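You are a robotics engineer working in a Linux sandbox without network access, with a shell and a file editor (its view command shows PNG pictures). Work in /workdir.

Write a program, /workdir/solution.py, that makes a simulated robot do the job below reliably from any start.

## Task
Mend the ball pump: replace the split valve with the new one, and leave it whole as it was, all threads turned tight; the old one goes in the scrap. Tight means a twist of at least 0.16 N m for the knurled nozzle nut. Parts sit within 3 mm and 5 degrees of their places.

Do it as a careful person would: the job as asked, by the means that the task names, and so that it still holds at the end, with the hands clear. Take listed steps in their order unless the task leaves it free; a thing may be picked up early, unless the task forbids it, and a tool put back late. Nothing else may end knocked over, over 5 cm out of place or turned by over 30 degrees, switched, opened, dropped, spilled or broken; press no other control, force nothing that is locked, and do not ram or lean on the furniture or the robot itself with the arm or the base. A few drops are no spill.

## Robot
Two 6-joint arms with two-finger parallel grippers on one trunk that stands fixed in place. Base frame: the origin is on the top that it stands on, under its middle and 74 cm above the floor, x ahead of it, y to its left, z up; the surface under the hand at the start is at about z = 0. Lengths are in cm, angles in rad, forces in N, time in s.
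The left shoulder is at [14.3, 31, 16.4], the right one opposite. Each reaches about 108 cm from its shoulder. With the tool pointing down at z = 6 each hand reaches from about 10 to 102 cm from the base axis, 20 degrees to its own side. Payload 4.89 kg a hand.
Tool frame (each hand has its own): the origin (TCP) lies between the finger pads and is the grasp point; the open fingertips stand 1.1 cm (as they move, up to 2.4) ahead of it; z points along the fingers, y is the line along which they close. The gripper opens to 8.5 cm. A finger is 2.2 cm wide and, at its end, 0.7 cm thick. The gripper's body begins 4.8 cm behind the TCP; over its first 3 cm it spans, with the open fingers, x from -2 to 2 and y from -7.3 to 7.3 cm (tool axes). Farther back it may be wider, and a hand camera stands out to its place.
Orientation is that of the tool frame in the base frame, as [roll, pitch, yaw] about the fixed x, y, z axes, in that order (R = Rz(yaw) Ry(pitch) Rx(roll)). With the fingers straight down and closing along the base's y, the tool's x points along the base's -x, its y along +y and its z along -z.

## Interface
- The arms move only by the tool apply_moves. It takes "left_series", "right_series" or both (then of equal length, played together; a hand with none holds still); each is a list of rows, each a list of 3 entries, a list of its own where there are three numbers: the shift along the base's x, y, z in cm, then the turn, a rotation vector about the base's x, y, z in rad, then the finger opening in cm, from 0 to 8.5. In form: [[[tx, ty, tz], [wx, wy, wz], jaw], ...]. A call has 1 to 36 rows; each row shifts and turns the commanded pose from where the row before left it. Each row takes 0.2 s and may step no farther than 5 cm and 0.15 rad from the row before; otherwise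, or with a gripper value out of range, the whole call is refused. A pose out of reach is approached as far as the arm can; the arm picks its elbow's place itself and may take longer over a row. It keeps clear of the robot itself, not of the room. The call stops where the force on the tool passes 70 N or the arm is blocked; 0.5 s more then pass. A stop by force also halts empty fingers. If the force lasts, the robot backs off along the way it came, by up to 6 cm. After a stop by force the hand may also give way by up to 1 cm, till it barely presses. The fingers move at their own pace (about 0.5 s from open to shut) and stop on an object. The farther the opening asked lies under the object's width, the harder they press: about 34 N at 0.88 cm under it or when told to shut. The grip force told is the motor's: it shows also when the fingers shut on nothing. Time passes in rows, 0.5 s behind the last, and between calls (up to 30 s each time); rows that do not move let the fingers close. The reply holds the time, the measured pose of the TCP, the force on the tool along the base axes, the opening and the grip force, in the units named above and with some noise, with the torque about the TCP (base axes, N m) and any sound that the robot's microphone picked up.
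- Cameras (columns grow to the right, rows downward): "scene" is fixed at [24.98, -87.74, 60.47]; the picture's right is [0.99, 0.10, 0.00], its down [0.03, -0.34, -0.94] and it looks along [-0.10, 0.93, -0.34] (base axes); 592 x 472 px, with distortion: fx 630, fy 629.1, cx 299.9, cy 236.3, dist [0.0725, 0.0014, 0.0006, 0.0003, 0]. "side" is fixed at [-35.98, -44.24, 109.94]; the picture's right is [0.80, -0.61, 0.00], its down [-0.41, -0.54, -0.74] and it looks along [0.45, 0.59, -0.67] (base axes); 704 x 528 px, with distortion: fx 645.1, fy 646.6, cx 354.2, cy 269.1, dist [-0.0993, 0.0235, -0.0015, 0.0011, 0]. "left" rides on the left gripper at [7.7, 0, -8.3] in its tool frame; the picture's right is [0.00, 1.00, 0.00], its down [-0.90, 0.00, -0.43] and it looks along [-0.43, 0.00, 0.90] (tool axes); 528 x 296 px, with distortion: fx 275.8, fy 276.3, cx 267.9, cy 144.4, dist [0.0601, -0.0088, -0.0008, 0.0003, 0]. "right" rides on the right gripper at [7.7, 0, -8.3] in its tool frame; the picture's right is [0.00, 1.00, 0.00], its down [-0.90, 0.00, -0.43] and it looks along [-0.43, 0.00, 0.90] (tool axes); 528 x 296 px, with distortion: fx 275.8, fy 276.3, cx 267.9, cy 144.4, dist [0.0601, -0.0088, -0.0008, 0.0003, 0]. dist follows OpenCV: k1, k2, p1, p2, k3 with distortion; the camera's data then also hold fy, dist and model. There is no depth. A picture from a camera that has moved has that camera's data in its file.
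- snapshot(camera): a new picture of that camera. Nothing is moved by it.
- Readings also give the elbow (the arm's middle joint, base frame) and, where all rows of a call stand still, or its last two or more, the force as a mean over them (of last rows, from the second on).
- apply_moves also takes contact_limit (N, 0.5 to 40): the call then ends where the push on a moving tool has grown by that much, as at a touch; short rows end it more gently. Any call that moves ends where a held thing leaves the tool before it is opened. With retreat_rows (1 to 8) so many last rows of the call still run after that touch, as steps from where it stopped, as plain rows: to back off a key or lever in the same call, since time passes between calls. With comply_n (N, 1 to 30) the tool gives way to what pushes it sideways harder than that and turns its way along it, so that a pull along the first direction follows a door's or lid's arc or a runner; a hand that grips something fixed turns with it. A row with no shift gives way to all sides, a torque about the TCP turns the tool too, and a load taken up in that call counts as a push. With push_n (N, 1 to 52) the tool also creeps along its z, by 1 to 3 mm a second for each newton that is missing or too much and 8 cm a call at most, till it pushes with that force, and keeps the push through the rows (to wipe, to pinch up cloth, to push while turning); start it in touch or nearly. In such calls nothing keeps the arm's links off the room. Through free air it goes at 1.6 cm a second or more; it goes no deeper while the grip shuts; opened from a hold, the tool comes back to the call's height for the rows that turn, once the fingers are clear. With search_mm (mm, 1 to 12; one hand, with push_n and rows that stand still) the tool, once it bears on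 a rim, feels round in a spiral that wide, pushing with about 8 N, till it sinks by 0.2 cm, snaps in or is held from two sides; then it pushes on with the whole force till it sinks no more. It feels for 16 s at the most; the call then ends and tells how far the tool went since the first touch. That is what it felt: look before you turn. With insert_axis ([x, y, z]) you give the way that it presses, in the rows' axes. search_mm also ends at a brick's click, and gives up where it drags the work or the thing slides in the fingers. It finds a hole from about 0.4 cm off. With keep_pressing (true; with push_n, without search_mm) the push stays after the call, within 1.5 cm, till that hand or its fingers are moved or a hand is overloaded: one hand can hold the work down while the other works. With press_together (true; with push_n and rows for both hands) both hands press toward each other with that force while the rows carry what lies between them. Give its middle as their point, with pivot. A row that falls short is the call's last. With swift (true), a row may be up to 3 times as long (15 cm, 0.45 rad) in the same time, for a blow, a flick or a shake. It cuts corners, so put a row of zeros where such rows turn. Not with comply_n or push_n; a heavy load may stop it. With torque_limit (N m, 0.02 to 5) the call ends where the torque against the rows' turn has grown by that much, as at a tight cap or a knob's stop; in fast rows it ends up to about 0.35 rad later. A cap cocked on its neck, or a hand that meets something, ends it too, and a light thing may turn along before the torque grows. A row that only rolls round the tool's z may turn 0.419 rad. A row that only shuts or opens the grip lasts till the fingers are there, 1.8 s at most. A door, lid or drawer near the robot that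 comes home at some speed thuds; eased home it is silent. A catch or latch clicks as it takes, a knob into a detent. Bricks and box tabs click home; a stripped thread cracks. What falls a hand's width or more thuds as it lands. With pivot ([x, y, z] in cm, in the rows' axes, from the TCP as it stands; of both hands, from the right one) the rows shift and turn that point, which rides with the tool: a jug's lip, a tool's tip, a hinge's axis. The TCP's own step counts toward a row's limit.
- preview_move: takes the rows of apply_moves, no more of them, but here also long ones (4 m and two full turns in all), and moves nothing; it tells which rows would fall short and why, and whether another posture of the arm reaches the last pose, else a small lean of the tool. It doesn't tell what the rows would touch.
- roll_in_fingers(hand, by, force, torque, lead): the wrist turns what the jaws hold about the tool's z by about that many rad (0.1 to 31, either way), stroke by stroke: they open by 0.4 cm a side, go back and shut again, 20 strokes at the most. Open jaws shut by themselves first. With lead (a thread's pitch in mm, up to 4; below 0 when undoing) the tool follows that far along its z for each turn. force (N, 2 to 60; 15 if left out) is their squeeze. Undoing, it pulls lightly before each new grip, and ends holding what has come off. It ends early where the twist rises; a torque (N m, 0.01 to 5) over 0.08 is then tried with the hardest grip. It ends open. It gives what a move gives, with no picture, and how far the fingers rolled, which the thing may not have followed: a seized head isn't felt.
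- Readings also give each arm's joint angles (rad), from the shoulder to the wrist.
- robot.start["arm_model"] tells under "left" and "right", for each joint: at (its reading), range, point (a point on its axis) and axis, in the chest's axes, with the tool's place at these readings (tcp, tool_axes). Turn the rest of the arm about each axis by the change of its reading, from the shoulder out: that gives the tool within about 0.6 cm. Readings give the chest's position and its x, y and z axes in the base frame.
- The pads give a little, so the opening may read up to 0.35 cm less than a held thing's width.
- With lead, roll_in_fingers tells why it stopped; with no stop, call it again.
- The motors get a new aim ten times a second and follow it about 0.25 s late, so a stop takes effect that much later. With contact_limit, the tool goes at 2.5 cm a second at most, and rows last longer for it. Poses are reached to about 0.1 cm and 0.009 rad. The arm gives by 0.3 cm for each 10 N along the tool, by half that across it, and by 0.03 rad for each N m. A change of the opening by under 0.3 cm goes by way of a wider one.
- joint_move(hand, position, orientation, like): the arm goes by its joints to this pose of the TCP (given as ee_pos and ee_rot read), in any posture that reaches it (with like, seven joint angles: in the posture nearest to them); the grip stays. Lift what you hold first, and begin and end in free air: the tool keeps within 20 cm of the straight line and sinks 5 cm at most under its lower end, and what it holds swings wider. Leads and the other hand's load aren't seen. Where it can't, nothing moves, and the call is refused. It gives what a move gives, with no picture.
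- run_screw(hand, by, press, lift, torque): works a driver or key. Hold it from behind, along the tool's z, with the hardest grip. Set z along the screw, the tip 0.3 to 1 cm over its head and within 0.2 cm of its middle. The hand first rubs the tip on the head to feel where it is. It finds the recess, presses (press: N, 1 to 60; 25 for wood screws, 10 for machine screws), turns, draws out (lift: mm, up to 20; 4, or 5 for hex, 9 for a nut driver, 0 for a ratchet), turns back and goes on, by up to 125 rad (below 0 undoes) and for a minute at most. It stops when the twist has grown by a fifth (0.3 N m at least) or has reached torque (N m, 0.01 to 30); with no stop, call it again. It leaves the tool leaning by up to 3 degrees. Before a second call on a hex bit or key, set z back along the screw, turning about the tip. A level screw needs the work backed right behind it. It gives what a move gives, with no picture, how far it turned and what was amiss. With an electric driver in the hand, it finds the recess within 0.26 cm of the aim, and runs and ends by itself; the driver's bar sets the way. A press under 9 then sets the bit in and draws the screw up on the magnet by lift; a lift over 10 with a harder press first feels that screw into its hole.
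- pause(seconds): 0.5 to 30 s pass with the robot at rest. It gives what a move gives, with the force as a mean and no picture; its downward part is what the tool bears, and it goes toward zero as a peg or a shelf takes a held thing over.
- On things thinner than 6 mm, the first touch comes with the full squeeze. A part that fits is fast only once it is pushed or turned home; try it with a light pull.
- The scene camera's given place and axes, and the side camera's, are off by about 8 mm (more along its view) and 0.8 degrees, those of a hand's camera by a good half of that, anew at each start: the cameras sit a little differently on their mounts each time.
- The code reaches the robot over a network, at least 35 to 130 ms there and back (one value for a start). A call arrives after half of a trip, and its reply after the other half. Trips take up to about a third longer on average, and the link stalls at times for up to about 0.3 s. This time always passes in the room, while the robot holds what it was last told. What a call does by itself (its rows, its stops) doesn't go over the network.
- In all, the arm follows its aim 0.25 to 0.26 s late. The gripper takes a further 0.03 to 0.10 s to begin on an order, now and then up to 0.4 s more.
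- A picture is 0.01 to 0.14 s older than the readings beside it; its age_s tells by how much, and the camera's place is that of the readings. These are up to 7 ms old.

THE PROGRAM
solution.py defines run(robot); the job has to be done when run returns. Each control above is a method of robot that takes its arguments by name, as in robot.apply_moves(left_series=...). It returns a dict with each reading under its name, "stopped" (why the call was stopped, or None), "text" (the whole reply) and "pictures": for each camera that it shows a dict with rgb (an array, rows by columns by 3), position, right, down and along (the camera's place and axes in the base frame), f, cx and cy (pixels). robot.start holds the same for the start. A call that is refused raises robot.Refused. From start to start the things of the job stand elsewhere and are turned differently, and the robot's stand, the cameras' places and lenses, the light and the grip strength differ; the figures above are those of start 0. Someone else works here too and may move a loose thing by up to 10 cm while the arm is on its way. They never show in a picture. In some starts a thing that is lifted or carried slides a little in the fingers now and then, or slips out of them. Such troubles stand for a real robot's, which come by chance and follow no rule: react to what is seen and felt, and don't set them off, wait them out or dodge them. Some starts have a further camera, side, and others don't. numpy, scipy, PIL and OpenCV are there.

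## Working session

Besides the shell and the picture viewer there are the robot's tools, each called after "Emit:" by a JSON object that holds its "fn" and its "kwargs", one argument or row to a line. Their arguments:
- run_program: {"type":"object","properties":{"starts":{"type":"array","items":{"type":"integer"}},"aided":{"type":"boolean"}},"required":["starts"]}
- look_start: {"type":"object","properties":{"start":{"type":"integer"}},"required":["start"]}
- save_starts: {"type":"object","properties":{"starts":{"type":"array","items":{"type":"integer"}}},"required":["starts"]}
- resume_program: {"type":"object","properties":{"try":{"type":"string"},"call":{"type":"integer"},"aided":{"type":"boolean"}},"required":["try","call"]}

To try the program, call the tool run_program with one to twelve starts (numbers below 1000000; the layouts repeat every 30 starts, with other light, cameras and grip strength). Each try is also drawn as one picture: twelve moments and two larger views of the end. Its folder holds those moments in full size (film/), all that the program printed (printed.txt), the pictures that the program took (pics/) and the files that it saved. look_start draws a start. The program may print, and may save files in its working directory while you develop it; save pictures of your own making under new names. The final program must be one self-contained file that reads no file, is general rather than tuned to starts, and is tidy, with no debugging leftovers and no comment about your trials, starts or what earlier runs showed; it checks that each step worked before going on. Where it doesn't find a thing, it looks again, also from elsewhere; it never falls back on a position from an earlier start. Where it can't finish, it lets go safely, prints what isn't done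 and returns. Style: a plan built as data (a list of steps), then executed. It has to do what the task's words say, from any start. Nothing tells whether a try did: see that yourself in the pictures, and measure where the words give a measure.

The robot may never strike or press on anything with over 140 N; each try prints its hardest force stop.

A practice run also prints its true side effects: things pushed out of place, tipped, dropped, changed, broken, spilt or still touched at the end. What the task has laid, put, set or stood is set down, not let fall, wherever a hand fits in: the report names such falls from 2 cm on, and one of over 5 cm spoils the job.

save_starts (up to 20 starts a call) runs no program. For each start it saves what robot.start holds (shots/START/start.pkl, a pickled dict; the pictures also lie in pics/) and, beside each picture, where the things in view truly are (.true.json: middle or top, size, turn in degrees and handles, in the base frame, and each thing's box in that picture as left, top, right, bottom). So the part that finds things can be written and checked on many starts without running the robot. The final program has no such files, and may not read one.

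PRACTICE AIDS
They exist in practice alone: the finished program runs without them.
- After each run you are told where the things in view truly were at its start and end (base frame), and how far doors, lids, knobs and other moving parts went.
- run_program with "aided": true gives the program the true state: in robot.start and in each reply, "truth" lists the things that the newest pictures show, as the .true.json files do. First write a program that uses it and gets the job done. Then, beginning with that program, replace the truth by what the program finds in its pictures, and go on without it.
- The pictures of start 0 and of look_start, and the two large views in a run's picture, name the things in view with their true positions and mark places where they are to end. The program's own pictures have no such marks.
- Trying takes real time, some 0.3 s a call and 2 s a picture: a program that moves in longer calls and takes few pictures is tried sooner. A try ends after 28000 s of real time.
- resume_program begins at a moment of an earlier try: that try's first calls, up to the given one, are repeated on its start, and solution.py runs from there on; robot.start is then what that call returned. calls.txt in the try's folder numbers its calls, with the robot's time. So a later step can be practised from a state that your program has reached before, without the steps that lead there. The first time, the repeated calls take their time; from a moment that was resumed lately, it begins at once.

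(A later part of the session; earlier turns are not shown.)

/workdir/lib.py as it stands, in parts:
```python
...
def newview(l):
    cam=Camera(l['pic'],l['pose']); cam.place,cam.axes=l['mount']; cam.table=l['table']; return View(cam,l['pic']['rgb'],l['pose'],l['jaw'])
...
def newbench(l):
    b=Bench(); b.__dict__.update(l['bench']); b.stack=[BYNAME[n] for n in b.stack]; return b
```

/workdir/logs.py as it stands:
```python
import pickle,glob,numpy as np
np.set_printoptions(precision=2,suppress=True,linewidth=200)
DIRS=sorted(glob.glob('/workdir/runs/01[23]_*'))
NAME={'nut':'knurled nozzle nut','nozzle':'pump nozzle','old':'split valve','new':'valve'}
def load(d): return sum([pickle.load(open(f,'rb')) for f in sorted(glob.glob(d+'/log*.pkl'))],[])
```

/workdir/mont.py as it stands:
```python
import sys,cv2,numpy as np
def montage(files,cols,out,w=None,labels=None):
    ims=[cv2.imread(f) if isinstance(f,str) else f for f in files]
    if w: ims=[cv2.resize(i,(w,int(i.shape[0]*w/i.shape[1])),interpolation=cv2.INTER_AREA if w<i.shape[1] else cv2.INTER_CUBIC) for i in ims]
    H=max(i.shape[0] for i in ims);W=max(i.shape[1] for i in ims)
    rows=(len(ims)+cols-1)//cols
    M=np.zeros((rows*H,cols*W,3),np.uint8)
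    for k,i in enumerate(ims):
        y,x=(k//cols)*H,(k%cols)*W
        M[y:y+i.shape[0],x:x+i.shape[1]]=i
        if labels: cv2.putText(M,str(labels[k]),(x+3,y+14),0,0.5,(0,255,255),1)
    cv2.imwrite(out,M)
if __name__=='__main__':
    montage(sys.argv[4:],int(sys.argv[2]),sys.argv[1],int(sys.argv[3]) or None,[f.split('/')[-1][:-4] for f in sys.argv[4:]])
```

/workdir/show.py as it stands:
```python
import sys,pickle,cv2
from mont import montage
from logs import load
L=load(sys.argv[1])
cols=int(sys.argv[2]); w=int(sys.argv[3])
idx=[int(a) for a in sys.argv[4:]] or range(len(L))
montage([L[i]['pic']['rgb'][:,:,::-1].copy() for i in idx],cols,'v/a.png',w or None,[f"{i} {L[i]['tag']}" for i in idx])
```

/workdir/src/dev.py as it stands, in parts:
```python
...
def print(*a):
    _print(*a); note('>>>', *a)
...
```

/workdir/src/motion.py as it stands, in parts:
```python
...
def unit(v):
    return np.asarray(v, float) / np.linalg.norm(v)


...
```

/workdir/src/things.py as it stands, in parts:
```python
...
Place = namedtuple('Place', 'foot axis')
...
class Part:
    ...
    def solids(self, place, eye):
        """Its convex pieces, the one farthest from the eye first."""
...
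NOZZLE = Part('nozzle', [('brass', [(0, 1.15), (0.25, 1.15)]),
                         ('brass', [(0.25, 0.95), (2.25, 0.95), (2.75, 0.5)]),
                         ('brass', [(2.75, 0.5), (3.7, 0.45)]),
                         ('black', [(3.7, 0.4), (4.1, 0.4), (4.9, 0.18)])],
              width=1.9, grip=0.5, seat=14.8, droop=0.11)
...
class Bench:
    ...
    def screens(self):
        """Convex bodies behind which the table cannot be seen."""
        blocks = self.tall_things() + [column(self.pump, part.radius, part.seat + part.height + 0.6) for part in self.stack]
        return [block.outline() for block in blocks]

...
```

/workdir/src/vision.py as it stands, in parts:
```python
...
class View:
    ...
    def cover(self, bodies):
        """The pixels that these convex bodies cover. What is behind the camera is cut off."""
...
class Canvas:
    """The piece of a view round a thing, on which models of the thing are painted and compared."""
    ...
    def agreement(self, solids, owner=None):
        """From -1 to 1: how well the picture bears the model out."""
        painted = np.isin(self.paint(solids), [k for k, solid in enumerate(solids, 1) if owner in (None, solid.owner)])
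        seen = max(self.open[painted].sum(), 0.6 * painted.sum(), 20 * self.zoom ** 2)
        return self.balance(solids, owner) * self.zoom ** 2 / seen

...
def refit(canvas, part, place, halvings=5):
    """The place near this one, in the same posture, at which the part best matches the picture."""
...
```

Emit:
{"fn": "run_program", "kwargs": {
  "starts": [1,2,5,6,7,8,9,10,12,13,14,16],
  "aided": true
}}

```text
start 1: the program ran to its end; ended at 832 s after 467 calls; force stops 0; side effects: pump valve old was dropped, not set down; picture: runs/020_start1/film.png
truly, at the start (base frame, cm): valve middle [15.8, 5.0, 1.2], turned 38.0 degrees; pump nozzle middle [17.0, 20.0, 17.3], turned -90.0 degrees; knurled nozzle nut middle [17.0, 20.0, 14.8], turned -90.0 degrees; scrap top [4.3, 24.9, 0.4], turned 111.0 degrees; leaflet middle [45.4, 19.5, 13.3], turned -93.0 degrees; insulating tape middle [53.0, -12.0, 1.0], turned -90.0 degrees
truly, at the end (base frame, cm): valve middle [17.0, 19.9, 14.8], turned 54.0 degrees; pump nozzle middle [17.0, 19.9, 17.3], turned -90.0 degrees; knurled nozzle nut middle [-6.0, -38.8, 0.9], turned 107.0 degrees; split valve middle [4.0, 25.3, 1.6], turned -101.0 degrees; scrap top [4.3, 24.9, 0.4], turned 111.0 degrees; pump body middle [17.0, 20.0, 7.9], turned -90.0 degrees; scrap tray middle [4.3, 24.9, 1.4], turned 111.0 degrees; leaflet middle [45.4, 19.5, 13.3], turned -93.0 degrees
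Setback: the nozzle has slipped out of the fingers.
Setback: the split valve has slipped out of the fingers.
Setback: the nozzle nut has slipped out of the fingers.
Setback: there is no room for the hand.
Setback: there is no room for the hand.
Setback: there is no room for the hand.
Setback: there is no room for the hand.
Setback: there is no room for the hand.
Not done: put the nut back; turn the nut tight; see that the split valve is still in the scrap; take the hand away.

start 2: the program ran to its end; ended at 760 s after 323 calls; force stops 0; side effects: none; picture: runs/020_start2/film.png
truly, at the start (base frame, cm): valve middle [2.6, 25.7, 1.2], turned -15.0 degrees; pump nozzle middle [17.0, 20.0, 17.3], turned -90.0 degrees; knurled nozzle nut middle [17.0, 20.0, 14.8], turned -90.0 degrees; wiring chart middle [51.4, -45.0, 13.3], turned -90.0 degrees; insulating tape middle [53.0, -12.0, 1.0], turned -90.0 degrees; leaflet middle [44.5, 20.9, 13.3], turned -79.0 degrees
truly, at the end (base frame, cm): pump nozzle middle [17.0, 20.0, 17.3], turned -39.0 degrees; knurled nozzle nut middle [17.0, 20.0, 14.8], turned -134.0 degrees; split valve middle [20.7, 36.6, 1.6], turned -136.0 degrees; scrap top [19.3, 36.3, 0.4], turned -77.0 degrees; leaflet middle [44.5, 20.9, 13.3], turned -79.0 degrees; insulating tape middle [53.0, -12.0, 1.0], turned -90.0 degrees
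Setback: the nozzle nut has slipped out of the fingers.
Setback: the nozzle has slipped out of the fingers.
The pump is mended and the split valve is in the scrap.

start 5: the program ran to its end; ended at 582 s after 252 calls; force stops 0; side effects: none; picture: runs/020_start5/film.png
truly, at the start (base frame, cm): valve middle [24.6, 28.0, 1.2], turned 69.0 degrees; pump nozzle middle [17.0, 20.0, 17.3], turned -90.0 degrees; knurled nozzle nut middle [17.0, 20.0, 14.8], turned -90.0 degrees; wiring chart middle [51.4, -45.0, 13.3], turned -90.0 degrees; insulating tape middle [53.0, -12.0, 1.0], turned -90.0 degrees; yellow plug middle [18.9, -28.2, 0.7], turned -90.0 degrees; yellow plug middle [18.9, -22.8, 0.7], turned -90.0 degrees
truly, at the end (base frame, cm): valve middle [24.6, 28.0, 1.2], turned 69.0 degrees; pump nozzle middle [15.0, -19.4, 2.5], turned -123.0 degrees; knurled nozzle nut middle [18.9, 6.0, 0.9], turned -166.0 degrees; split valve middle [17.0, 20.0, 14.8], turned -92.0 degrees; scrap top [21.7, 39.1, 0.4], turned -68.0 degrees; pump body middle [17.0, 20.0, 7.9], turned -90.0 degrees; leaflet middle [46.1, 15.6, 13.3], turned -74.0 degrees; scrap tray middle [21.7, 39.1, 1.4], turned -68.0 degrees
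Setback: the nozzle has slipped out of the fingers.
Setback: the nozzle is nowhere to be seen.
Setback: the nozzle is nowhere to be seen.
Setback: the nozzle is nowhere to be seen.
Setback: the nozzle is nowhere to be seen.
Setback: the nozzle is nowhere to be seen.
Not done: lift the nozzle off and set it aside; put the split valve in the scrap; put the new valve in; put the nozzle back; put the nut back; turn the nut tight; see that the split valve is still in the scrap; take the hand away.

start 6: the program ran to its end; ended at 632 s after 245 calls; force stops 0; side effects: pump valve old was dropped, not set down; picture: runs/020_start6/film.png
truly, at the start (base frame, cm): valve middle [24.8, 19.4, 1.2], turned -62.0 degrees; pump nozzle middle [17.0, 20.0, 17.3], turned -90.0 degrees; knurled nozzle nut middle [17.0, 20.0, 14.8], turned -90.0 degrees; scrap top [18.5, 36.3, 0.4], turned -92.0 degrees; wiring chart middle [51.4, -45.0, 13.3], turned -90.0 degrees; insulating tape middle [53.0, -12.0, 1.0], turned -90.0 degrees; leaflet middle [40.8, 20.8, 13.3], turned -82.0 degrees
truly, at the end (base frame, cm): valve middle [17.0, 20.0, 14.8], turned -109.0 degrees; pump nozzle middle [17.0, 20.0, 17.3], turned -93.0 degrees; knurled nozzle nut middle [17.0, 20.0, 14.8], turned -173.0 degrees; split valve middle [18.5, 40.5, 1.6], turned 76.0 degrees; scrap top [18.5, 36.3, 0.4], turned -92.0 degrees; leaflet middle [40.8, 20.8, 13.3], turned -82.0 degrees; insulating tape middle [53.0, -12.0, 1.0], turned -90.0 degrees
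Setback: the nozzle nut has slipped out of the fingers.
Setback: the split valve has slipped out of the fingers.
The pump is mended and the split valve is in the scrap.

start 7: the program ran to its end; ended at 927 s after 134 calls; force stops 0; side effects: none; picture: runs/020_start7/film.png
truly, at the start (base frame, cm): valve middle [15.6, 7.1, 1.2], turned -164.0 degrees; pump nozzle middle [17.0, 20.0, 17.3], turned -90.0 degrees; knurled nozzle nut middle [17.0, 20.0, 14.8], turned -90.0 degrees; scrap top [22.1, 40.8, 0.4], turned -101.0 degrees; leaflet middle [41.2, 19.4, 13.3], turned -92.0 degrees; insulating tape middle [53.0, -12.0, 1.0], turned -90.0 degrees
truly, at the end (base frame, cm): valve middle [15.6, 7.1, 1.2], turned -164.0 degrees; pump nozzle middle [17.0, 20.0, 17.3], turned -89.0 degrees; knurled nozzle nut middle [17.0, 20.0, 15.3], turned -155.0 degrees; scrap top [22.1, 40.8, 0.4], turned -101.0 degrees; pump body middle [17.0, 20.0, 7.9], turned -90.0 degrees; leaflet middle [41.2, 19.4, 13.3], turned -92.0 degrees; scrap tray middle [22.1, 40.8, 1.4], turned -101.0 degrees
Setback: the nozzle nut has slipped out of the fingers.
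Setback: the nut does not come off.
Setback: the nut does not come off.
Setback: the nut does not come off.
Setback: the nut does not come off.
Setback: the nut does not come off.
Not done: unscrew the nut and set it aside; lift the nozzle off and set it aside; put the split valve in the scrap; put the new valve in; put the nozzle back; put the nut back; turn the nut tight; see that the split valve is still in the scrap; take the hand away.

start 8: the program ran to its end; ended at 677 s after 282 calls; force stops 0; side effects: pump valve old was dropped, not set down; picture: runs/020_start8/film.png
truly, at the start (base frame, cm): valve middle [3.9, 9.1, 1.2], turned -79.0 degrees; pump nozzle middle [17.0, 20.0, 17.3], turned -90.0 degrees; knurled nozzle nut middle [17.0, 20.0, 14.8], turned -90.0 degrees; scrap top [21.5, 40.4, 0.4], turned -61.0 degrees; ream of paper middle [-5.0, 84.8, 38.3], turned 2.0 degrees; wiring chart middle [51.4, -45.0, 13.3], turned -90.0 degrees; insulating tape middle [53.0, -12.0, 1.0], turned -90.0 degrees
truly, at the end (base frame, cm): valve middle [17.0, 20.0, 14.8], turned -79.0 degrees; pump nozzle middle [17.0, 20.0, 17.3], turned -88.0 degrees; knurled nozzle nut middle [17.0, 20.0, 14.8], turned 103.0 degrees; split valve middle [20.7, 41.8, 1.1], turned -150.0 degrees; scrap top [21.5, 40.4, 0.4], turned -61.0 degrees; ream of paper middle [-5.0, 84.8, 38.3], turned 2.0 degrees; leaflet middle [44.2, 25.9, 13.3], turned -81.0 degrees
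Setback: the split valve has slipped out of the fingers.
The pump is mended and the split valve is in the scrap.

start 9: the program ran to its end; ended at 799 s after 395 calls; force stops 0; side effects: none; picture: runs/020_start9/film.png
truly, at the start (base frame, cm): valve middle [28.3, 23.0, 1.2], turned 142.0 degrees; pump nozzle middle [17.0, 20.0, 17.3], turned -90.0 degrees; knurled nozzle nut middle [17.0, 20.0, 14.8], turned -90.0 degrees; scrap top [22.5, 36.2, 0.4], turned -59.0 degrees; leaflet middle [44.4, 24.0, 13.3], turned -92.0 degrees; insulating tape middle [53.0, -12.0, 1.0], turned -90.0 degrees; pump body middle [17.0, 20.0, 7.9], turned -90.0 degrees; scrap tray middle [22.5, 36.2, 1.4], turned -59.0 degrees
truly, at the end (base frame, cm): valve middle [17.0, 20.0, 14.8], turned 155.0 degrees; pump nozzle middle [33.9, 17.7, 0.9], turned 21.0 degrees; knurled nozzle nut middle [19.0, 6.1, 0.9], turned -170.0 degrees; split valve middle [22.7, 36.4, 1.6], turned -92.0 degrees; scrap top [22.5, 36.2, 0.4], turned -59.0 degrees; pump body middle [17.0, 20.0, 7.9], turned -90.0 degrees; scrap tray middle [22.5, 36.2, 1.4], turned -59.0 degrees; leaflet middle [44.6, 24.0, 13.3], turned -92.0 degrees
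Setback: the nozzle has slipped out of the fingers.
Setback: the fingers have not closed on the nozzle.
Setback: the nozzle is not where the fingers would close.
Setback: the nozzle is not where the fingers would close.
Setback: the nozzle is not where the fingers would close.
Setback: the nozzle is not where the fingers would close.
Setback: the nozzle is not where the fingers would close.
Not done: put the nozzle back; put the nut back; turn the nut tight; see that the split valve is still in the scrap; take the hand away.

start 10: the program ran to its end; ended at 599 s after 239 calls; force stops 0; side effects: none; picture: runs/020_start10/film.png
truly, at the start (base frame, cm): valve middle [24.3, 27.1, 1.2], turned -25.0 degrees; pump nozzle middle [17.0, 20.0, 17.3], turned -90.0 degrees; knurled nozzle nut middle [17.0, 20.0, 14.8], turned -90.0 degrees; scrap top [20.6, 39.6, 0.4], turned -84.0 degrees; wiring chart middle [51.4, -45.0, 13.3], turned -90.0 degrees; insulating tape middle [53.0, -12.0, 1.0], turned -90.0 degrees; yellow plug middle [18.9, -28.2, 0.7], turned -90.0 degrees; yellow plug middle [18.9, -22.8, 0.7], turned -90.0 degrees; blue plug middle [18.9, -35.8, 0.7], turned -90.0 degrees
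truly, at the end (base frame, cm): valve middle [17.0, 20.0, 14.8], turned -37.0 degrees; pump nozzle middle [17.0, 19.9, 17.3], turned -111.0 degrees; knurled nozzle nut middle [17.0, 20.0, 14.8], turned -119.0 degrees; split valve middle [21.7, 39.7, 1.6], turned 44.0 degrees; scrap top [20.6, 39.6, 0.4], turned -84.0 degrees; leaflet middle [42.0, 25.5, 13.3], turned -84.0 degrees; insulating tape middle [53.0, -12.0, 1.0], turned -90.0 degrees
Setback: the nozzle has slipped out of the fingers.
The pump is mended and the split valve is in the scrap.

start 12: the program ran to its end; ended at 682 s after 315 calls; force stops 0; side effects: none; picture: runs/020_start12/film.png
truly, at the start (base frame, cm): valve middle [13.6, 29.4, 1.2], turned -168.0 degrees; pump nozzle middle [17.0, 20.0, 17.3], turned -90.0 degrees; knurled nozzle nut middle [17.0, 20.0, 14.8], turned -90.0 degrees; scrap top [2.0, 23.8, 0.4], turned 89.0 degrees; ream of paper middle [-5.0, 84.8, 38.3], turned 2.0 degrees; leaflet middle [37.9, 22.2, 13.3], turned -97.0 degrees
truly, at the end (base frame, cm): valve middle [17.0, 20.0, 14.8], turned 111.0 degrees; pump nozzle middle [17.0, 20.0, 17.3], turned 154.0 degrees; knurled nozzle nut middle [17.0, 20.0, 14.8], turned -159.0 degrees; split valve middle [2.0, 23.9, 1.6], turned -103.0 degrees; scrap top [2.0, 23.8, 0.4], turned 89.0 degrees; ream of paper middle [-5.0, 84.8, 38.3], turned 2.0 degrees; leaflet middle [37.9, 22.2, 13.3], turned -97.0 degrees; insulating tape middle [53.0, -12.0, 1.0], turned -90.0 degrees
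Setback: the new valve has slipped out of the fingers.
Setback: the nozzle has slipped out of the fingers.
The pump is mended and the split valve is in the scrap.

start 13: the program ran to its end; ended at 603 s after 264 calls; force stops 0; side effects: none; picture: runs/020_start13/film.png
truly, at the start (base frame, cm): valve middle [26.7, 14.1, 1.2], turned 161.0 degrees; pump nozzle middle [17.0, 20.0, 17.3], turned -90.0 degrees; knurled nozzle nut middle [17.0, 20.0, 14.8], turned -90.0 degrees; scrap top [23.4, 38.0, 0.4], turned -92.0 degrees; ream of paper middle [-5.0, 84.8, 38.3], turned 2.0 degrees; leaflet middle [41.0, 18.1, 13.3], turned -89.0 degrees; pump body middle [17.0, 20.0, 7.9], turned -90.0 degrees
truly, at the end (base frame, cm): valve middle [17.0, 20.0, 14.8], turned -168.0 degrees; pump nozzle middle [16.9, 20.0, 17.3], turned -116.0 degrees; knurled nozzle nut middle [17.0, 20.0, 14.8], turned -150.0 degrees; split valve middle [23.5, 38.0, 1.6], turned -90.0 degrees; scrap top [23.4, 38.0, 0.4], turned -92.0 degrees; ream of paper middle [-5.0, 84.8, 38.3], turned 2.0 degrees; leaflet middle [41.0, 18.1, 13.3], turned -89.0 degrees; insulating tape middle [53.0, -12.0, 1.0], turned -90.0 degrees
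Setback: the nozzle has slipped out of the fingers.
The pump is mended and the split valve is in the scrap.

start 14: the program ran to its end; ended at 591 s after 232 calls; force stops 0; side effects: none; picture: runs/020_start14/film.png
truly, at the start (base frame, cm): valve middle [9.6, 10.0, 1.2], turned -57.0 degrees; pump nozzle middle [17.0, 20.0, 17.3], turned -90.0 degrees; knurled nozzle nut middle [17.0, 20.0, 14.8], turned -90.0 degrees; wiring chart middle [51.4, -45.0, 13.3], turned -90.0 degrees; leaflet middle [39.9, 25.6, 13.3], turned -90.0 degrees; insulating tape middle [53.0, -12.0, 1.0], turned -90.0 degrees
truly, at the end (base frame, cm): valve middle [9.6, 10.0, 1.2], turned -57.0 degrees; pump nozzle middle [17.0, 20.0, 17.3], turned -87.0 degrees; knurled nozzle nut middle [8.5, -16.8, 0.9], turned -178.0 degrees; scrap top [20.6, 41.6, 0.4], turned -85.0 degrees; pump body middle [17.0, 20.0, 7.9], turned -90.0 degrees; leaflet middle [39.9, 25.6, 13.3], turned -90.0 degrees; scrap tray middle [20.6, 41.6, 1.4], turned -85.0 degrees
Setback: the nozzle nut has slipped out of the fingers.
Setback: the nozzle nut is nowhere to be seen.
Setback: the nozzle nut is nowhere to be seen.
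Setback: the nozzle nut is nowhere to be seen.
Setback: the nozzle nut is nowhere to be seen.
Setback: the nozzle nut is nowhere to be seen.
Not done: unscrew the nut and set it aside; lift the nozzle off and set it aside; put the split valve in the scrap; put the new valve in; put the nozzle back; put the nut back; turn the nut tight; see that the split valve is still in the scrap; take the hand away.

start 16: the program ran to its end; ended at 595 s after 244 calls; force stops 0; side effects: none; picture: runs/020_start16/film.png
truly, at the start (base frame, cm): valve middle [8.9, 17.7, 1.2], turned -157.0 degrees; pump nozzle middle [17.0, 25.0, 17.3], turned -90.0 degrees; knurled nozzle nut middle [17.0, 25.0, 14.8], turned -90.0 degrees; scrap top [23.7, 40.6, 0.4], turned -94.0 degrees; pump body middle [17.0, 25.0, 7.9], turned -90.0 degrees; leaflet middle [42.9, 30.7, 13.3], turned -83.0 degrees; insulating tape middle [53.0, -7.0, 1.0], turned -90.0 degrees; scrap tray middle [23.7, 40.6, 1.4], turned -94.0 degrees
truly, at the end (base frame, cm): valve middle [17.0, 25.0, 14.8], turned -156.0 degrees; pump nozzle middle [17.0, 25.0, 17.3], turned 22.0 degrees; knurled nozzle nut middle [17.0, 25.0, 14.8], turned -115.0 degrees; split valve middle [23.8, 40.7, 1.6], turned -89.0 degrees; scrap top [23.7, 40.7, 0.4], turned -94.0 degrees; insulating tape middle [53.0, -7.0, 1.0], turned -90.0 degrees
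Setback: the nozzle nut has slipped out of the fingers.
Setback: the nozzle has slipped out of the fingers.
The pump is mended and the split valve is in the scrap.
```

```bash
cd /workdir; for s in 1 2 5 6 7 8 9 10 12 13 14 16; do echo == $s; grep 'DROP\|>>>' runs/020_start$s/out.txt | cut -c1-110 | uniq -f2 | head -8; done; echo; sed -n '/STEP unscrew/,$p' runs/020_start7/out.txt | cut -c1-170 | head -60
```

```text
== 1
 234.9 >>> Setback: the nozzle has slipped out of the fingers.
 284.2 DROP split valve [ 4.96 24.49 20.18]
 288.3 >>> Setback: the split valve has slipped out of the fingers.
 414.3 DROP nozzle nut [18.33 16.07 25.37]
 420.2 >>> Setback: the nozzle nut has slipped out of the fingers.
 507.2 >>> Setback: there is no room for the hand.
 831.8 >>> Not done: put the nut back; turn the nut tight; see that the split valve is still in the scrap; tak
== 2
 210.3 DROP nozzle nut [19.    6.01 20.74]
 215.8 >>> Setback: the nozzle nut has slipped out of the fingers.
 253.2 DROP nozzle [20.36  8.18 25.  ]
 258.8 >>> Setback: the nozzle has slipped out of the fingers.
 760.2 >>> The pump is mended and the split valve is in the scrap.
== 5
 236.4 DROP nozzle [19.09 -3.95 11.51]
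 244.0 >>> Setback: the nozzle has slipped out of the fingers.
 309.2 >>> Setback: the nozzle is nowhere to be seen.
 581.5 >>> Not done: lift the nozzle off and set it aside; put the split valve in the scrap; put the new valve
== 6
 209.9 DROP nozzle nut [17.98 12.91 25.  ]
 214.1 >>> Setback: the nozzle nut has slipped out of the fingers.
 298.3 DROP split valve [18.76 35.7  18.64]
 303.7 >>> Setback: the split valve has slipped out of the fingers.
 631.5 >>> The pump is mended and the split valve is in the scrap.
== 7
 206.3 DROP nozzle nut [16.97 19.54 25.  ]
 210.0 >>> Setback: the nozzle nut has slipped out of the fingers.
 352.9 >>> Setback: the nut does not come off.
 927.1 >>> Not done: unscrew the nut and set it aside; lift the nozzle off and set it aside; put the split val
== 8
 268.0 DROP split valve [21.52 40.53 18.65]
 273.6 >>> Setback: the split valve has slipped out of the fingers.
 676.8 >>> The pump is mended and the split valve is in the scrap.
== 9
 247.6 >>> Setback: the nozzle has slipped out of the fingers.
 388.2 >>> Setback: the fingers have not closed on the nozzle.
 470.8 >>> Setback: the nozzle is not where the fingers would close.
 798.5 >>> Not done: put the nozzle back; put the nut back; turn the nut tight; see that the split valve is st
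== 10
 366.7 DROP nozzle [17.98  9.4  21.76]
 372.1 >>> Setback: the nozzle has slipped out of the fingers.
 599.2 >>> The pump is mended and the split valve is in the scrap.
== 12
 311.3 DROP new valve [17.02 19.9  21.51]
 318.4 >>> Setback: the new valve has slipped out of the fingers.
 349.5 DROP nozzle [18.61  2.02 21.85]
 354.1 >>> Setback: the nozzle has slipped out of the fingers.
 681.6 >>> The pump is mended and the split valve is in the scrap.
== 13
 221.2 DROP nozzle [18.9  -4.07 13.04]
 229.2 >>> Setback: the nozzle has slipped out of the fingers.
 602.7 >>> The pump is mended and the split valve is in the scrap.
== 14
 201.9 DROP nozzle nut [17.31 17.81 25.  ]
 205.6 >>> Setback: the nozzle nut has slipped out of the fingers.
 277.8 >>> Setback: the nozzle nut is nowhere to be seen.
 590.6 >>> Not done: unscrew the nut and set it aside; lift the nozzle off and set it aside; put the split val
== 16
 202.5 DROP nozzle nut [14.97 10.93 12.9 ]
 208.5 >>> Setback: the nozzle nut has slipped out of the fingers.
 242.8 DROP nozzle [17.4  19.49 25.  ]
 247.8 >>> Setback: the nozzle has slipped out of the fingers.
 594.6 >>> The pump is mended and the split valve is in the scrap.

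  78.7 STEP unscrew the nut and set it aside
  78.7   take_off nozzle nut
  78.7     choose cost 0.00 heading 1.31 lean -0.00 jaw 5.0 room 0.8
  83.2     PIC 11 reach_on_pump<take_off [16.98 19.88 21.08] | new valve [15.6, 7.1, 1.2] t0
  83.2     sight_pump  [split valve, nozzle, nozzle nut] -> [[16.95 19.99  0.  ], -0.25, 0.786684] (0.5s)
  86.9     unscrew
 152.8       roll -12.008 [16.99 20.03 16.96] 5.05 
 194.4       roll -12.008 [16.96 20.01 17.15] 5.05 
 202.8       PIC 12 unscrew<g [16.93 19.99 17.76] | new valve [15.6, 7.1, 1.2] t0
 202.8       nozzle_lift  -> -0.22 (0.0s)
 204.3       hold nozzle nut [-0.01  0.    2.57] lean -0.00 w 3.33 err [-0.01 -0.04 -0.08]
 206.3   set_down
 206.3     choose cost 0.00 heading 1.05 lean -0.00 jaw 5.0 room 3.5
 206.3 DROP nozzle nut [16.97 19.54 25.  ]
 210.0 >>> Setback: the nozzle nut has slipped out of the fingers.
 210.0 recover
 210.0   let_go
 213.4   inspect
 213.4     choose cost 0.00 heading 1.57 lean 0.35 jaw 6.0 room 6.7
 216.4     PIC 13 look_at<inspect [17.4  18.33 24.76] | new valve [15.6, 7.1, 1.2] t0
 216.4     sight_pump  [split valve, nozzle, nozzle nut] -> [[16.96 19.97  0.  ], 0.33, 0.8650616] (0.6s)
 216.4 STEP unscrew the nut and set it aside
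 216.4   take_off nozzle nut
 216.4     choose cost 0.00 heading 1.31 lean -0.00 jaw 5.0 room 0.8
 219.5     PIC 14 reach_on_pump<take_off [17.07 20.09 21.27] | new valve [15.6, 7.1, 1.2] t0
 219.5     sight_pump  [split valve, nozzle, nozzle nut] -> [[16.94 20.01  0.  ], 0.20, 0.7641841] (0.5s)
 223.3     unscrew
 243.0       roll -0.297 [16.99 20.06 16.91] 5.04 it turns too hard, or the strokes slip, at about 0.81 N m
 263.4       roll -0.524 [17.   20.01 16.93] 5.02 it turns too hard, or the strokes slip, at about 0.80 N m
 283.5       roll -0.524 [17.02 19.97 16.98] 5.02 it turns too hard, or the strokes slip, at about 0.80 N m
 303.5       roll -0.524 [17.07 19.98 17.03] 5.02 it turns too hard, or the strokes slip, at about 0.79 N m
 324.2       roll -0.471 [17.04 20.01 17.09] 4.94 it turns too hard, or the strokes slip, at about 0.76 N m
 352.9       roll -0.524 [17.04 20.06 17.12] 4.99 it turns too hard, or the strokes slip, at about 0.78 N m
 352.9 >>> Setback: the nut does not come off.
 352.9 recover
 352.9   let_go
 356.4   inspect
 356.4     choose cost 0.00 heading 1.57 lean 0.35 jaw 6.0 room 6.7
 358.9     PIC 15 look_at<inspect [17.23 18.31 24.81] | new valve [15.6, 7.1, 1.2] t0
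 358.9     sight_pump  [split valve, nozzle, nozzle nut] -> [[16.99 19.94  0.  ], 0.33, 0.8400853] (0.7s)
 358.9 STEP unscrew the nut and set it aside
 358.9   take_off nozzle nut
 358.9     choose cost 0.00 heading 1.31 lean -0.00 jaw 5.0 room 0.8
 362.1     PIC 16 reach_on_pump<take_off [17.02 19.86 21.28] | new valve [15.6, 7.1, 1.2] t0
 362.1     sight_pump  [split valve, nozzle, nozzle nut] -> [[16.99 19.97  0.  ], 0.30, 0.7015311] (0.5s)
 365.9     unscrew
 385.0       roll -0.297 [17.01 20.01 16.85] 4.92 it turns too hard, or the strokes slip, at about 0.82 N m
 405.1       roll -0.524 [17.01 20.   16.89] 5.0 it turns too hard, or the strokes slip, at about 0.83 N m
 425.2       roll -0.524 [17.04 19.99 16.92] 5.0 it turns too hard, or the strokes slip, at about 0.81 N m
 445.5       roll -0.524 [17.1  19.97 16.96] 4.87 it turns too hard, or the strokes slip, at about 0.76 N m
 465.2       roll -0.262 [17.08 20.   16.98] 4.87 it turns too hard, or the strokes slip, at about 0.60 N m
 493.4       roll -0.297 [17.05 20.02 17.08] 4.9 it turns too hard, or the strokes slip, at about 0.78 N m
 493.4 >>> Setback: the nut does not come off.
 493.4 recover
 493.4   let_go
 496.9   inspect
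 496.9     choose cost 0.00 heading 1.57 lean 0.35 jaw 6.0 room 6.7
 500.1     PIC 17 look_at<inspect [17.29 18.2  24.79] | new valve [15.6, 7.1, 1.2] t0
 500.1     sight_pump  [split valve, nozzle, nozzle nut] -> [[16.96 19.93  0.  ], 0.33, 0.8577752] (0.6s)
 500.1 STEP unscrew the nut and set it aside
```

```bash
cd /workdir && for s in 1 6 8; do echo == $s; sed -n '/STEP put the split/,/STEP put the new/p' runs/020_start$s/out.txt | grep -v 'sight_pump\|choose\|find_tray' | cut -c1-150 | head -32; done
```

```text
== 1
 271.5 STEP put the split valve in the scrap
 275.4   PIC 20 look_at<views [ 4.63 25.19 23.23] | new valve [15.8, 5.0, 1.2] t0 | nozzle [18.9, -6.1, 2.5] t0 | nozzle nut [23.0, 1.9, 0.9] t0
 275.4   take_off split valve
 278.1     PIC 21 reach_on_pump<take_off [17.09 20.08 21.93] | new valve [15.8, 5.0, 1.2] t0 | nozzle [18.9, -6.1, 2.5] t0 | nozzle nut [23.0, 1.9, 0.
 282.8     hold split valve [-0.12  0.    3.86] lean 0.00 w 1.34 err [ 0.09 -0.17 -0.  ]
 284.2 DROP split valve [ 4.96 24.49 20.18]
 288.3 >>> Setback: the split valve has slipped out of the fingers.
 288.3 recover
 288.3   let_go
 291.7   inspect
 295.6     PIC 22 look_at<inspect [17.31 17.52 25.6 ] | split valve [4.0, 25.3, 1.6] t0 | new valve [15.8, 5.0, 1.2] t0 | nozzle [18.9, -6.1, 2.5] t0 
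 295.6 STEP put the split valve in the scrap
 300.4   PIC 23 look_at<views [ 4.71 24.76 23.15] | split valve [4.0, 25.3, 1.6] t0 | new valve [15.8, 5.0, 1.2] t0 | nozzle [18.9, -6.1, 2.5] t0 | no
 300.4   find split valve
 305.6     PIC 24 look_at<sweep [10.96  9.49 29.58] | split valve [4.0, 25.3, 1.6] t0 | new valve [15.8, 5.0, 1.2] t0 | nozzle [18.9, -6.1, 2.5] t0 | 
 305.6     sight_part  split valve -> [[0.62, Place([ 4.02 25.41  0.4 ] [0. 0. 1.])]] (0.3s)
 311.1     PIC 25 look_at<look_closely [ 4.51 25.53 12.96] | split valve [4.0, 25.3, 1.6] t0 | new valve [15.8, 5.0, 1.2] t0 | nozzle [18.9, -6.1, 2.5
 311.1     sight_part  split valve [ 4.02 25.41  1.6 ] -> [[0.82529294, Place([ 4.03 25.32  0.4 ] [0. 0. 1.])]] (0.3s)
 315.0     PIC 26 look_at<look_closely [ 4.25 25.9  12.88] | split valve [4.0, 25.3, 1.6] t0 | new valve [15.8, 5.0, 1.2] t0 | nozzle [18.9, -6.1, 2.5
 315.0     sight_part  split valve [ 4.03 25.32  1.6 ] -> [[0.77768666, Place([ 4.   25.36  0.4 ] [0. 0. 1.])]] (0.2s)
 315.0 STEP put the new valve in
== 6
 284.0 STEP put the split valve in the scrap
 288.6   PIC 22 look_at<views [18.72 35.93 23.65] | new valve [24.8, 19.4, 1.2] t0 | nozzle [19.1, 2.1, 2.5] t0 | nozzle nut [18.7, 11.5, 0.9] t0
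 288.6   take_off split valve
 291.9     PIC 23 reach_on_pump<take_off [16.96 19.92 22.02] | new valve [24.8, 19.4, 1.2] t0 | nozzle [19.1, 2.1, 2.5] t0 | nozzle nut [18.7, 11.5, 0
 296.9     hold split valve [0.02 0.   3.86] lean -0.00 w 1.36 err [0.18 0.04 0.  ]
 298.3 DROP split valve [18.76 35.7  18.64]
 303.7 >>> Setback: the split valve has slipped out of the fingers.
 303.7 recover
 303.7   let_go
 307.3   inspect
 311.0     PIC 24 look_at<inspect [16.58 17.21 25.88] | split valve [18.5, 40.5, 1.6] t180 | new valve [24.8, 19.4, 1.2] t0 | nozzle [19.1, 2.1, 2.5] 
 311.0 STEP put the split valve in the scrap
 316.5   PIC 25 look_at<views [18.61 35.88 23.73] | split valve [18.5, 40.5, 1.6] t180 | new valve [24.8, 19.4, 1.2] t0 | nozzle [19.1, 2.1, 2.5] t0 |
 316.5   find split valve
 323.1     PIC 26 look_at<sweep [10.7  10.19 29.9 ] | split valve [18.5, 40.5, 1.6] t180 | new valve [24.8, 19.4, 1.2] t0 | nozzle [19.1, 2.1, 2.5] t0
 323.1     sight_part  split valve -> [[0.69, Place([18.59 40.58  0.4 ] [0. 0. 1.])]] (0.3s)
 331.7     PIC 27 look_at<look_closely [20.6  39.22 19.7 ] | split valve [18.5, 40.5, 1.6] t180 | new valve [24.8, 19.4, 1.2] t0 | nozzle [19.1, 2.1, 
 331.7     sight_part  split valve [18.59 40.58  1.6 ] -> [[0.7953352, Place([18.57 40.5   0.4 ] [0. 0. 1.])], [0.39, Place([16.83 52.21  0.7 ] [ 1.  
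 335.0     PIC 28 look_at<look_closely [19.66 38.26 19.8 ] | split valve [18.5, 40.5, 1.6] t180 | new valve [24.8, 19.4, 1.2] t0 | nozzle [19.1, 2.1, 
 335.0     sight_part  split valve [18.57 40.5   1.6 ] -> [[0.84674156, Place([18.55 40.49  0.4 ] [0. 0. 1.])]] (0.3s)
 335.0 STEP put the new valve in
== 8
 250.9 STEP put the split valve in the scrap
 257.1   PIC 18 look_at<views [21.51 40.4  22.69] | new valve [3.9, 9.1, 1.2] t0 | nozzle [19.0, -4.1, 2.5] t0 | nozzle nut [19.0, 5.9, 0.9] t0
 257.1   take_off split valve
 261.5     PIC 19 reach_on_pump<take_off [16.97 19.96 21.9 ] | new valve [3.9, 9.1, 1.2] t0 | nozzle [19.0, -4.1, 2.5] t0 | nozzle nut [19.0, 5.9, 0.9
 266.6     hold split valve [0.09 0.   3.87] lean 0.00 w 1.35 err [ 0.05 -0.01 -0.  ]
 268.0 DROP split valve [21.52 40.53 18.65]
 273.6 >>> Setback: the split valve has slipped out of the fingers.
 273.6 recover
 273.6   let_go
 277.1   inspect
 282.3     PIC 20 look_at<inspect [17.2  17.73 25.34] | split valve [20.7, 41.8, 1.1] t90 | new valve [3.9, 9.1, 1.2] t0 | nozzle [19.0, -4.1, 2.5] t0
 282.3 STEP put the split valve in the scrap
 290.3   PIC 21 look_at<views [21.59 40.   22.86] | split valve [20.7, 41.8, 1.1] t90 | new valve [3.9, 9.1, 1.2] t0 | nozzle [19.0, -4.1, 2.5] t0 | n
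 290.3   find split valve
 296.8     PIC 22 look_at<sweep [11.27  9.82 29.13] | split valve [20.7, 41.8, 1.1] t90 | new valve [3.9, 9.1, 1.2] t0 | nozzle [19.0, -4.1, 2.5] t0 |
 296.8     sight_part  split valve -> [[0.77, Place([21.32 41.12  1.1 ] [-0.52  0.85  0.  ])], [0.00, Place([13.04 42.54  0.7 ] [0.38 0.93 0.  ])]] (0
 307.0     PIC 23 look_at<look_closely [20.45 42.45 12.28] | split valve [20.7, 41.8, 1.1] t90 | new valve [3.9, 9.1, 1.2] t0 | nozzle [19.0, -4.1, 2.
 307.0     sight_part  split valve [20.7  42.15  1.1 ] -> [[0.88569856, Place([21.16 40.85  1.1 ] [-0.49  0.87  0.  ])], [0.67, Place([14.49 50.95  0.
 312.8     PIC 24 look_at<look_closely [20.57 42.22 12.47] | split valve [20.7, 41.8, 1.1] t90 | new valve [3.9, 9.1, 1.2] t0 | nozzle [19.0, -4.1, 2.
 312.8     sight_part  split valve [20.58 41.89  1.1 ] -> [[0.8939603, Place([20.07 43.01  1.1 ] [ 0.46 -0.89  0.  ])], [0.11, Place([17.24 49.91  0.7
 312.8 STEP put the new valve in
```

```bash
cd /workdir && sed -n '/STEP lift the nozzle/,$p' runs/020_start9/out.txt | grep -v 'sight_pump\|find_tray\|dimple' | sed 's/| new valve[^|]*//; s/| split valve[^|]*//; s/| nozzle nut[^|]*//' | cut -c1-170 | awk 'NR<24 || (NR>62 && NR<115)'
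```

```text
 231.0 STEP lift the nozzle off and set it aside
 231.0   take_off nozzle
 231.0     choose cost 0.00 heading 1.31 lean -0.00 jaw 4.1 room 3.3
 234.9     PIC 15 reach_on_pump<take_off [17.15 19.94 22.17] 
 239.9     hold nozzle [ 0.1 -0.   3. ] lean 0.00 w 1.9 err [0.03 0.27 0.05]
 241.3   set_down
 241.3     choose cost 0.00 heading 0.79 lean 0.00 jaw 4.1 room 4.9
 247.6 FOLLOW FAILED right [19.21 -4.09 11.58] stopped in row 24 (right hand): the held thing left the tool; the commanded pose is now the measured one -44.58, 58.76] rig
 247.6 >>> Setback: the nozzle has slipped out of the fingers.
 247.6 recover
 247.6   let_go
 250.9   inspect
 250.9     choose cost 0.00 heading 1.57 lean 0.35 jaw 6.0 room 7.4
 255.2     PIC 16 look_at<inspect [17.62 18.14 25.82] | nozzle [33.8, 18.0, 0.9] t96 
 255.2 STEP lift the nozzle off and set it aside
 255.2   find nozzle
 255.2     choose cost 0.00 heading 0.00 lean -0.00 jaw 6.0 room 9.1
 261.1     PIC 17 look_at<sweep [11.36  9.19 29.65] | nozzle [33.8, 18.0, 0.9] t96 
 261.1     sight_part  nozzle -> [] (0.0s)
 261.1     choose cost 0.00 heading -3.14 lean -0.00 jaw 6.0 room 13.9
 269.9     PIC 18 look_at<sweep [22.67 24.69 29.53] | nozzle [33.8, 18.0, 0.9] t96 
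 269.9     sight_part  nozzle -> [] (0.0s)
 269.9     choose cost 0.00 heading 1.57 lean -0.00 jaw 6.0 room 15.1
 336.6       sight_part  new valve [28.23 22.93  1.2 ] -> [[0.853321, Place([28.21 23.01  0.  ] [0. 0. 1.])]] (0.2s)
 336.6     choose cost 0.00 heading 1.05 lean -0.00 jaw 3.2 room 3.2
 340.5     PIC 30 pick_up<g [28.17 22.99 11.72] | nozzle [33.8, 18.0, 0.9] t96 
 340.5     check_place  new valve Place([28.21 23.01  0.  ] [0. 0. 1.]) -> Place([28.23 22.97  0.  ] [0. 0. 1.]) (0.0s)
 342.0     PIC 31 pick_up<g [28.15 22.95  6.98] | nozzle [33.8, 18.0, 0.9] t96 
 342.0     check_place  new valve Place([28.23 22.97  0.  ] [0. 0. 1.]) -> Place([28.17 22.93  0.  ] [0. 0. 1.]) (0.0s)
 346.5     hold new valve [-0.04  0.    3.85] lean -0.00 w 1.34 err [ 0.12  0.08 -0.  ]
 349.0   choose cost 0.00 heading 1.31 lean -0.00 jaw 2.4 room 1.3
 352.2   PIC 32 check_hold<g [17.06 19.67 21.5 ] | nozzle [33.8, 18.0, 0.9] t96 
 352.2   hold new valve [-0.04  0.    4.18] lean -0.00 w 1.34 err [0.09 0.   0.17]
 357.4   touch True [16.98 19.84 17.55] foot [16.99 19.88 13.38]
 357.4   let_go
 361.1   inspect
 361.1     choose cost 0.00 heading 1.57 lean 0.35 jaw 6.0 room 7.4
 363.4     PIC 33 look_at<inspect [17.45 18.03 25.85] | nozzle [33.8, 18.0, 0.9] t96 
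 363.4 STEP put the nozzle back
 363.4   pick_up nozzle
 363.4     find nozzle
 363.4       choose cost 0.00 heading 0.52 lean 0.02 jaw 6.0 room 3.3
 369.5       PIC 34 look_at<look_closely [34.7  17.89 12.87] | nozzle [33.8, 18.0, 0.9] t96 
 369.5       sight_part  nozzle [33.87 18.02  0.88] -> [[0.8702704, Place([33.41 20.5   1.15] [ 0.14 -0.98 -0.11])]] (1.1s)
 369.5       choose cost 0.81 heading -4.19 lean 0.02 jaw 6.0 room 2.7
 375.0       PIC 35 look_at<look_closely [34.06 18.97 12.86] | nozzle [33.8, 18.0, 0.9] t96 
 375.0       sight_part  nozzle [33.75 18.09  0.88] -> [[0.87828684, Place([33.54 20.44  1.15] [ 0.15 -0.98 -0.11])]] (1.3s)
 375.0     choose cost 7.20 heading 0.15 lean 0.40 jaw 6.7 room 0.4
 382.4     PIC 36 pick_up<g [29.81 17.49 10.15] | nozzle [33.8, 18.0, 0.9] t96 
 382.4     check_place  nozzle Place([33.54 20.44  1.15] [ 0.15 -0.98 -0.11]) -> Place([33.3  20.47  1.15] [ 0.16 -0.98 -0.11]) (0.2s)
 384.1     PIC 37 pick_up<g [31.6  17.66  5.61] | nozzle [33.8, 18.0, 0.9] t96 
 384.1     check_place  nozzle Place([33.3  20.47  1.15] [ 0.16 -0.98 -0.11]) -> Place([33.27 20.43  1.15] [ 0.16 -0.98 -0.11]) (0.2s)
 388.2 >>> Setback: the fingers have not closed on the nozzle.
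 388.2 recover
 388.2   let_go
 391.5   inspect
 391.5     choose cost 0.00 heading 1.57 lean 0.35 jaw 6.0 room 7.4
 397.5     PIC 38 look_at<inspect [17.56 17.99 25.87] | nozzle [33.9, 17.7, 0.9] t96 
 397.5 STEP put the nozzle back
 397.5   pick_up nozzle
 397.5     find nozzle
 397.5       choose cost 0.00 heading 0.52 lean 0.02 jaw 6.0 room 3.5
 403.8       PIC 39 look_at<look_closely [34.47 17.77 12.8 ] | nozzle [33.9, 17.7, 0.9] t96 
 403.8       sight_part  nozzle [33.66 18.03  0.88] -> [[0.9038385, Place([33.37 20.09  1.15] [ 0.2  -0.97 -0.11])]] (1.4s)
 403.8       choose cost 0.80 heading -4.19 lean 0.02 jaw 6.0 room 2.6
 409.8       PIC 40 look_at<look_closely [33.94 18.6  12.9 ] | nozzle [33.9, 17.7, 0.9] t96 
 409.8       sight_part  nozzle [33.85 17.71  0.88] -> [[0.8787877, Place([33.47 20.04  1.15] [ 0.21 -0.97 -0.11])]] (1.5s)
 409.8     choose cost 7.80 heading 0.21 lean 0.60 jaw 6.7 room 0.6
 417.5     PIC 41 pick_up<g [28.14 16.26  9.31] | nozzle [33.9, 17.7, 0.9] t96 
 417.5     check_place  nozzle Place([33.47 20.04  1.15] [ 0.21 -0.97 -0.11]) -> None (0.2s)
 418.7     find nozzle
 418.7       choose cost 0.00 heading 0.52 lean 0.02 jaw 6.0 room 3.2
 421.7       PIC 42 look_at<look_closely [34.88 17.54 12.99] | nozzle [33.9, 17.7, 0.9] t96 
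 421.7       sight_part  nozzle [33.99 17.66  0.88] -> [[0.8577671, Place([33.32 20.04  1.15] [ 0.22 -0.97 -0.11])]] (1.5s)
 421.7       choose cost 0.82 heading -4.19 lean 0.02 jaw 6.0 room 2.6
```

```bash
cd /workdir && for f in runs/01[3-9]_*/out.txt runs/020_*/out.txt; do grep -B4 'has slipped' $f | awk -v f=$f '/DROP/{d=1} /slipped/{ if(!d) print f, prev2, "//", prev, "//", $0; d=0} {prev2=prev; prev=$0}' | sed 's/  */ /g' | cut -c1-330; done; ls runs/020_start9 runs/020_start7; grep -n '' runs/020_start7/calls.txt | sed -n '45,75p' | cut -c1-150
```

```text
runs/016_start24/out.txt 208.6 set_down // 208.6 choose cost 0.00 heading 1.05 lean 0.00 jaw 5.0 room 4.5 // 213.2 >>> Setback: the nozzle nut has slipped out of the fingers.
runs/016_start24/out.txt 375.1 check_place nozzle Place([19.03 -1.97 0. ] [0. 0. 1.]) -> Place([19.05 -1.95 0. ] [0. 0. 1.]) (0.1s) // 379.4 hold nozzle [0.02 0. 2.87] lean 0.00 w 1.94 err [-0.07 -0.04 0.05] // 380.9 >>> Setback: the nozzle has slipped out of the fingers.
runs/019_start4/out.txt 559.8 check_place nozzle nut Place([22.44 5.16 1.62] [0.52 0.85 0. ]) -> Place([22.42 5.16 1.62] [0.51 0.86 0. ]) (0.1s) // 564.0 hold nozzle nut [1.16 0. 2.53] lean 0.78 w 3.28 err [-0.01 -0.06 0.11] // 566.6 >>> Setback: the nozzle nut has slipped out of the fingers.
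runs/020_start1/out.txt 228.6 sight_pump [split valve, nozzle] -> [[16.97 19.99 0. ], -0.13, 0.88045996] (0.3s) // 233.5 hold nozzle [-0.03 0. 2.94] lean -0.00 w 1.92 err [0.02 0.07 0.05] // 234.9 >>> Setback: the nozzle has slipped out of the fingers.
runs/020_start9/out.txt 241.3 choose cost 0.00 heading 0.79 lean 0.00 jaw 4.1 room 4.9 // 247.6 FOLLOW FAILED right [19.21 -4.09 11.58] stopped in row 24 (right hand): the held thing left the tool; the commanded pose is now the measured one -44.58, 58.76] right joints allow a turn about the tool's z of: [2.793, -3.142] chest pos
runs/020_start7:
calls.txt
film
film.png
log.pkl
out.txt
pics
printed.txt
solution.py

runs/020_start9:
calls.txt
film
film.png
log.pkl
log1.pkl
out.txt
pics
printed.txt
solution.py
45:45 204.3 s apply_moves
46:46 206.3 s apply_moves
47:47 206.8 s preview_move
48:48 208.4 s apply_moves
49:49 210.0 s apply_moves
50:50 211.4 s apply_moves
51:51 213.4 s apply_moves
52:52 213.6 s preview_move
53:53 216.4 s apply_moves
54:54 216.5 s snapshot
55:55 217.3 s preview_move
56:56 219.5 s apply_moves
57:57 219.6 s snapshot
58:58 221.3 s apply_moves
59:59 223.3 s apply_moves
60:60 243.0 s roll_in_fingers
61:61 263.4 s roll_in_fingers
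62:62 283.5 s roll_in_fingers
63:63 303.5 s roll_in_fingers
64:64 324.2 s roll_in_fingers
65:65 352.9 s roll_in_fingers
66:66 354.3 s apply_moves
67:67 356.4 s apply_moves
68:68 356.5 s preview_move
69:69 358.9 s apply_moves
70:70 359.0 s snapshot
71:71 359.9 s preview_move
72:72 362.1 s apply_moves
73:73 362.2 s snapshot
74:74 363.9 s apply_moves
75:75 365.9 s apply_moves
```

```bash
cd /workdir && python3 show.py runs/020_start9 3 0 34 35 36 37 41 42; cat > t16.py <<'E'
from lib import *
L=load('runs/020_start9'); ims=[]
for i in (36,37,41):
    l=L[i]; v=newview(l); b=newbench(l); pl=Place(np.array([33.47,20.04,1.15]),unit([0.21,-0.97,-0.11])) if i>40 else Place(np.array([33.3,20.47,1.15]),unit([0.16,-0.98,-0.11]))
    hid=v.cover(b.screens()); c=Canvas(v,NOZZLE.solids(pl,v.eye),1.5,hid); p2=refit(c,NOZZLE,pl); print(c.agreement(NOZZLE.solids(p2,v.eye)), b.leaflet)
    im=v.rgb[...,::-1].copy(); im[hid,2]=200; ims.append(im)
A=cv2.imread('v/a.png'); montage(ims,3,'v/b.png'); cv2.imwrite('v/a.png',np.vstack([A,cv2.imread('v/b.png')]))
E
python3 t16.py
```

```text
0.49316531562154975 (array([34.45, 17.3 ,  0.  ]), np.float64(6.255), np.float64(66.06183277186338))
0.5315272479596681 (array([34.45, 17.3 ,  0.  ]), np.float64(6.255), np.float64(66.06183277186338))
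0.3201267064540054 (array([34.45, 17.3 ,  0.  ]), np.float64(6.255), np.float64(66.06183277186338))
```

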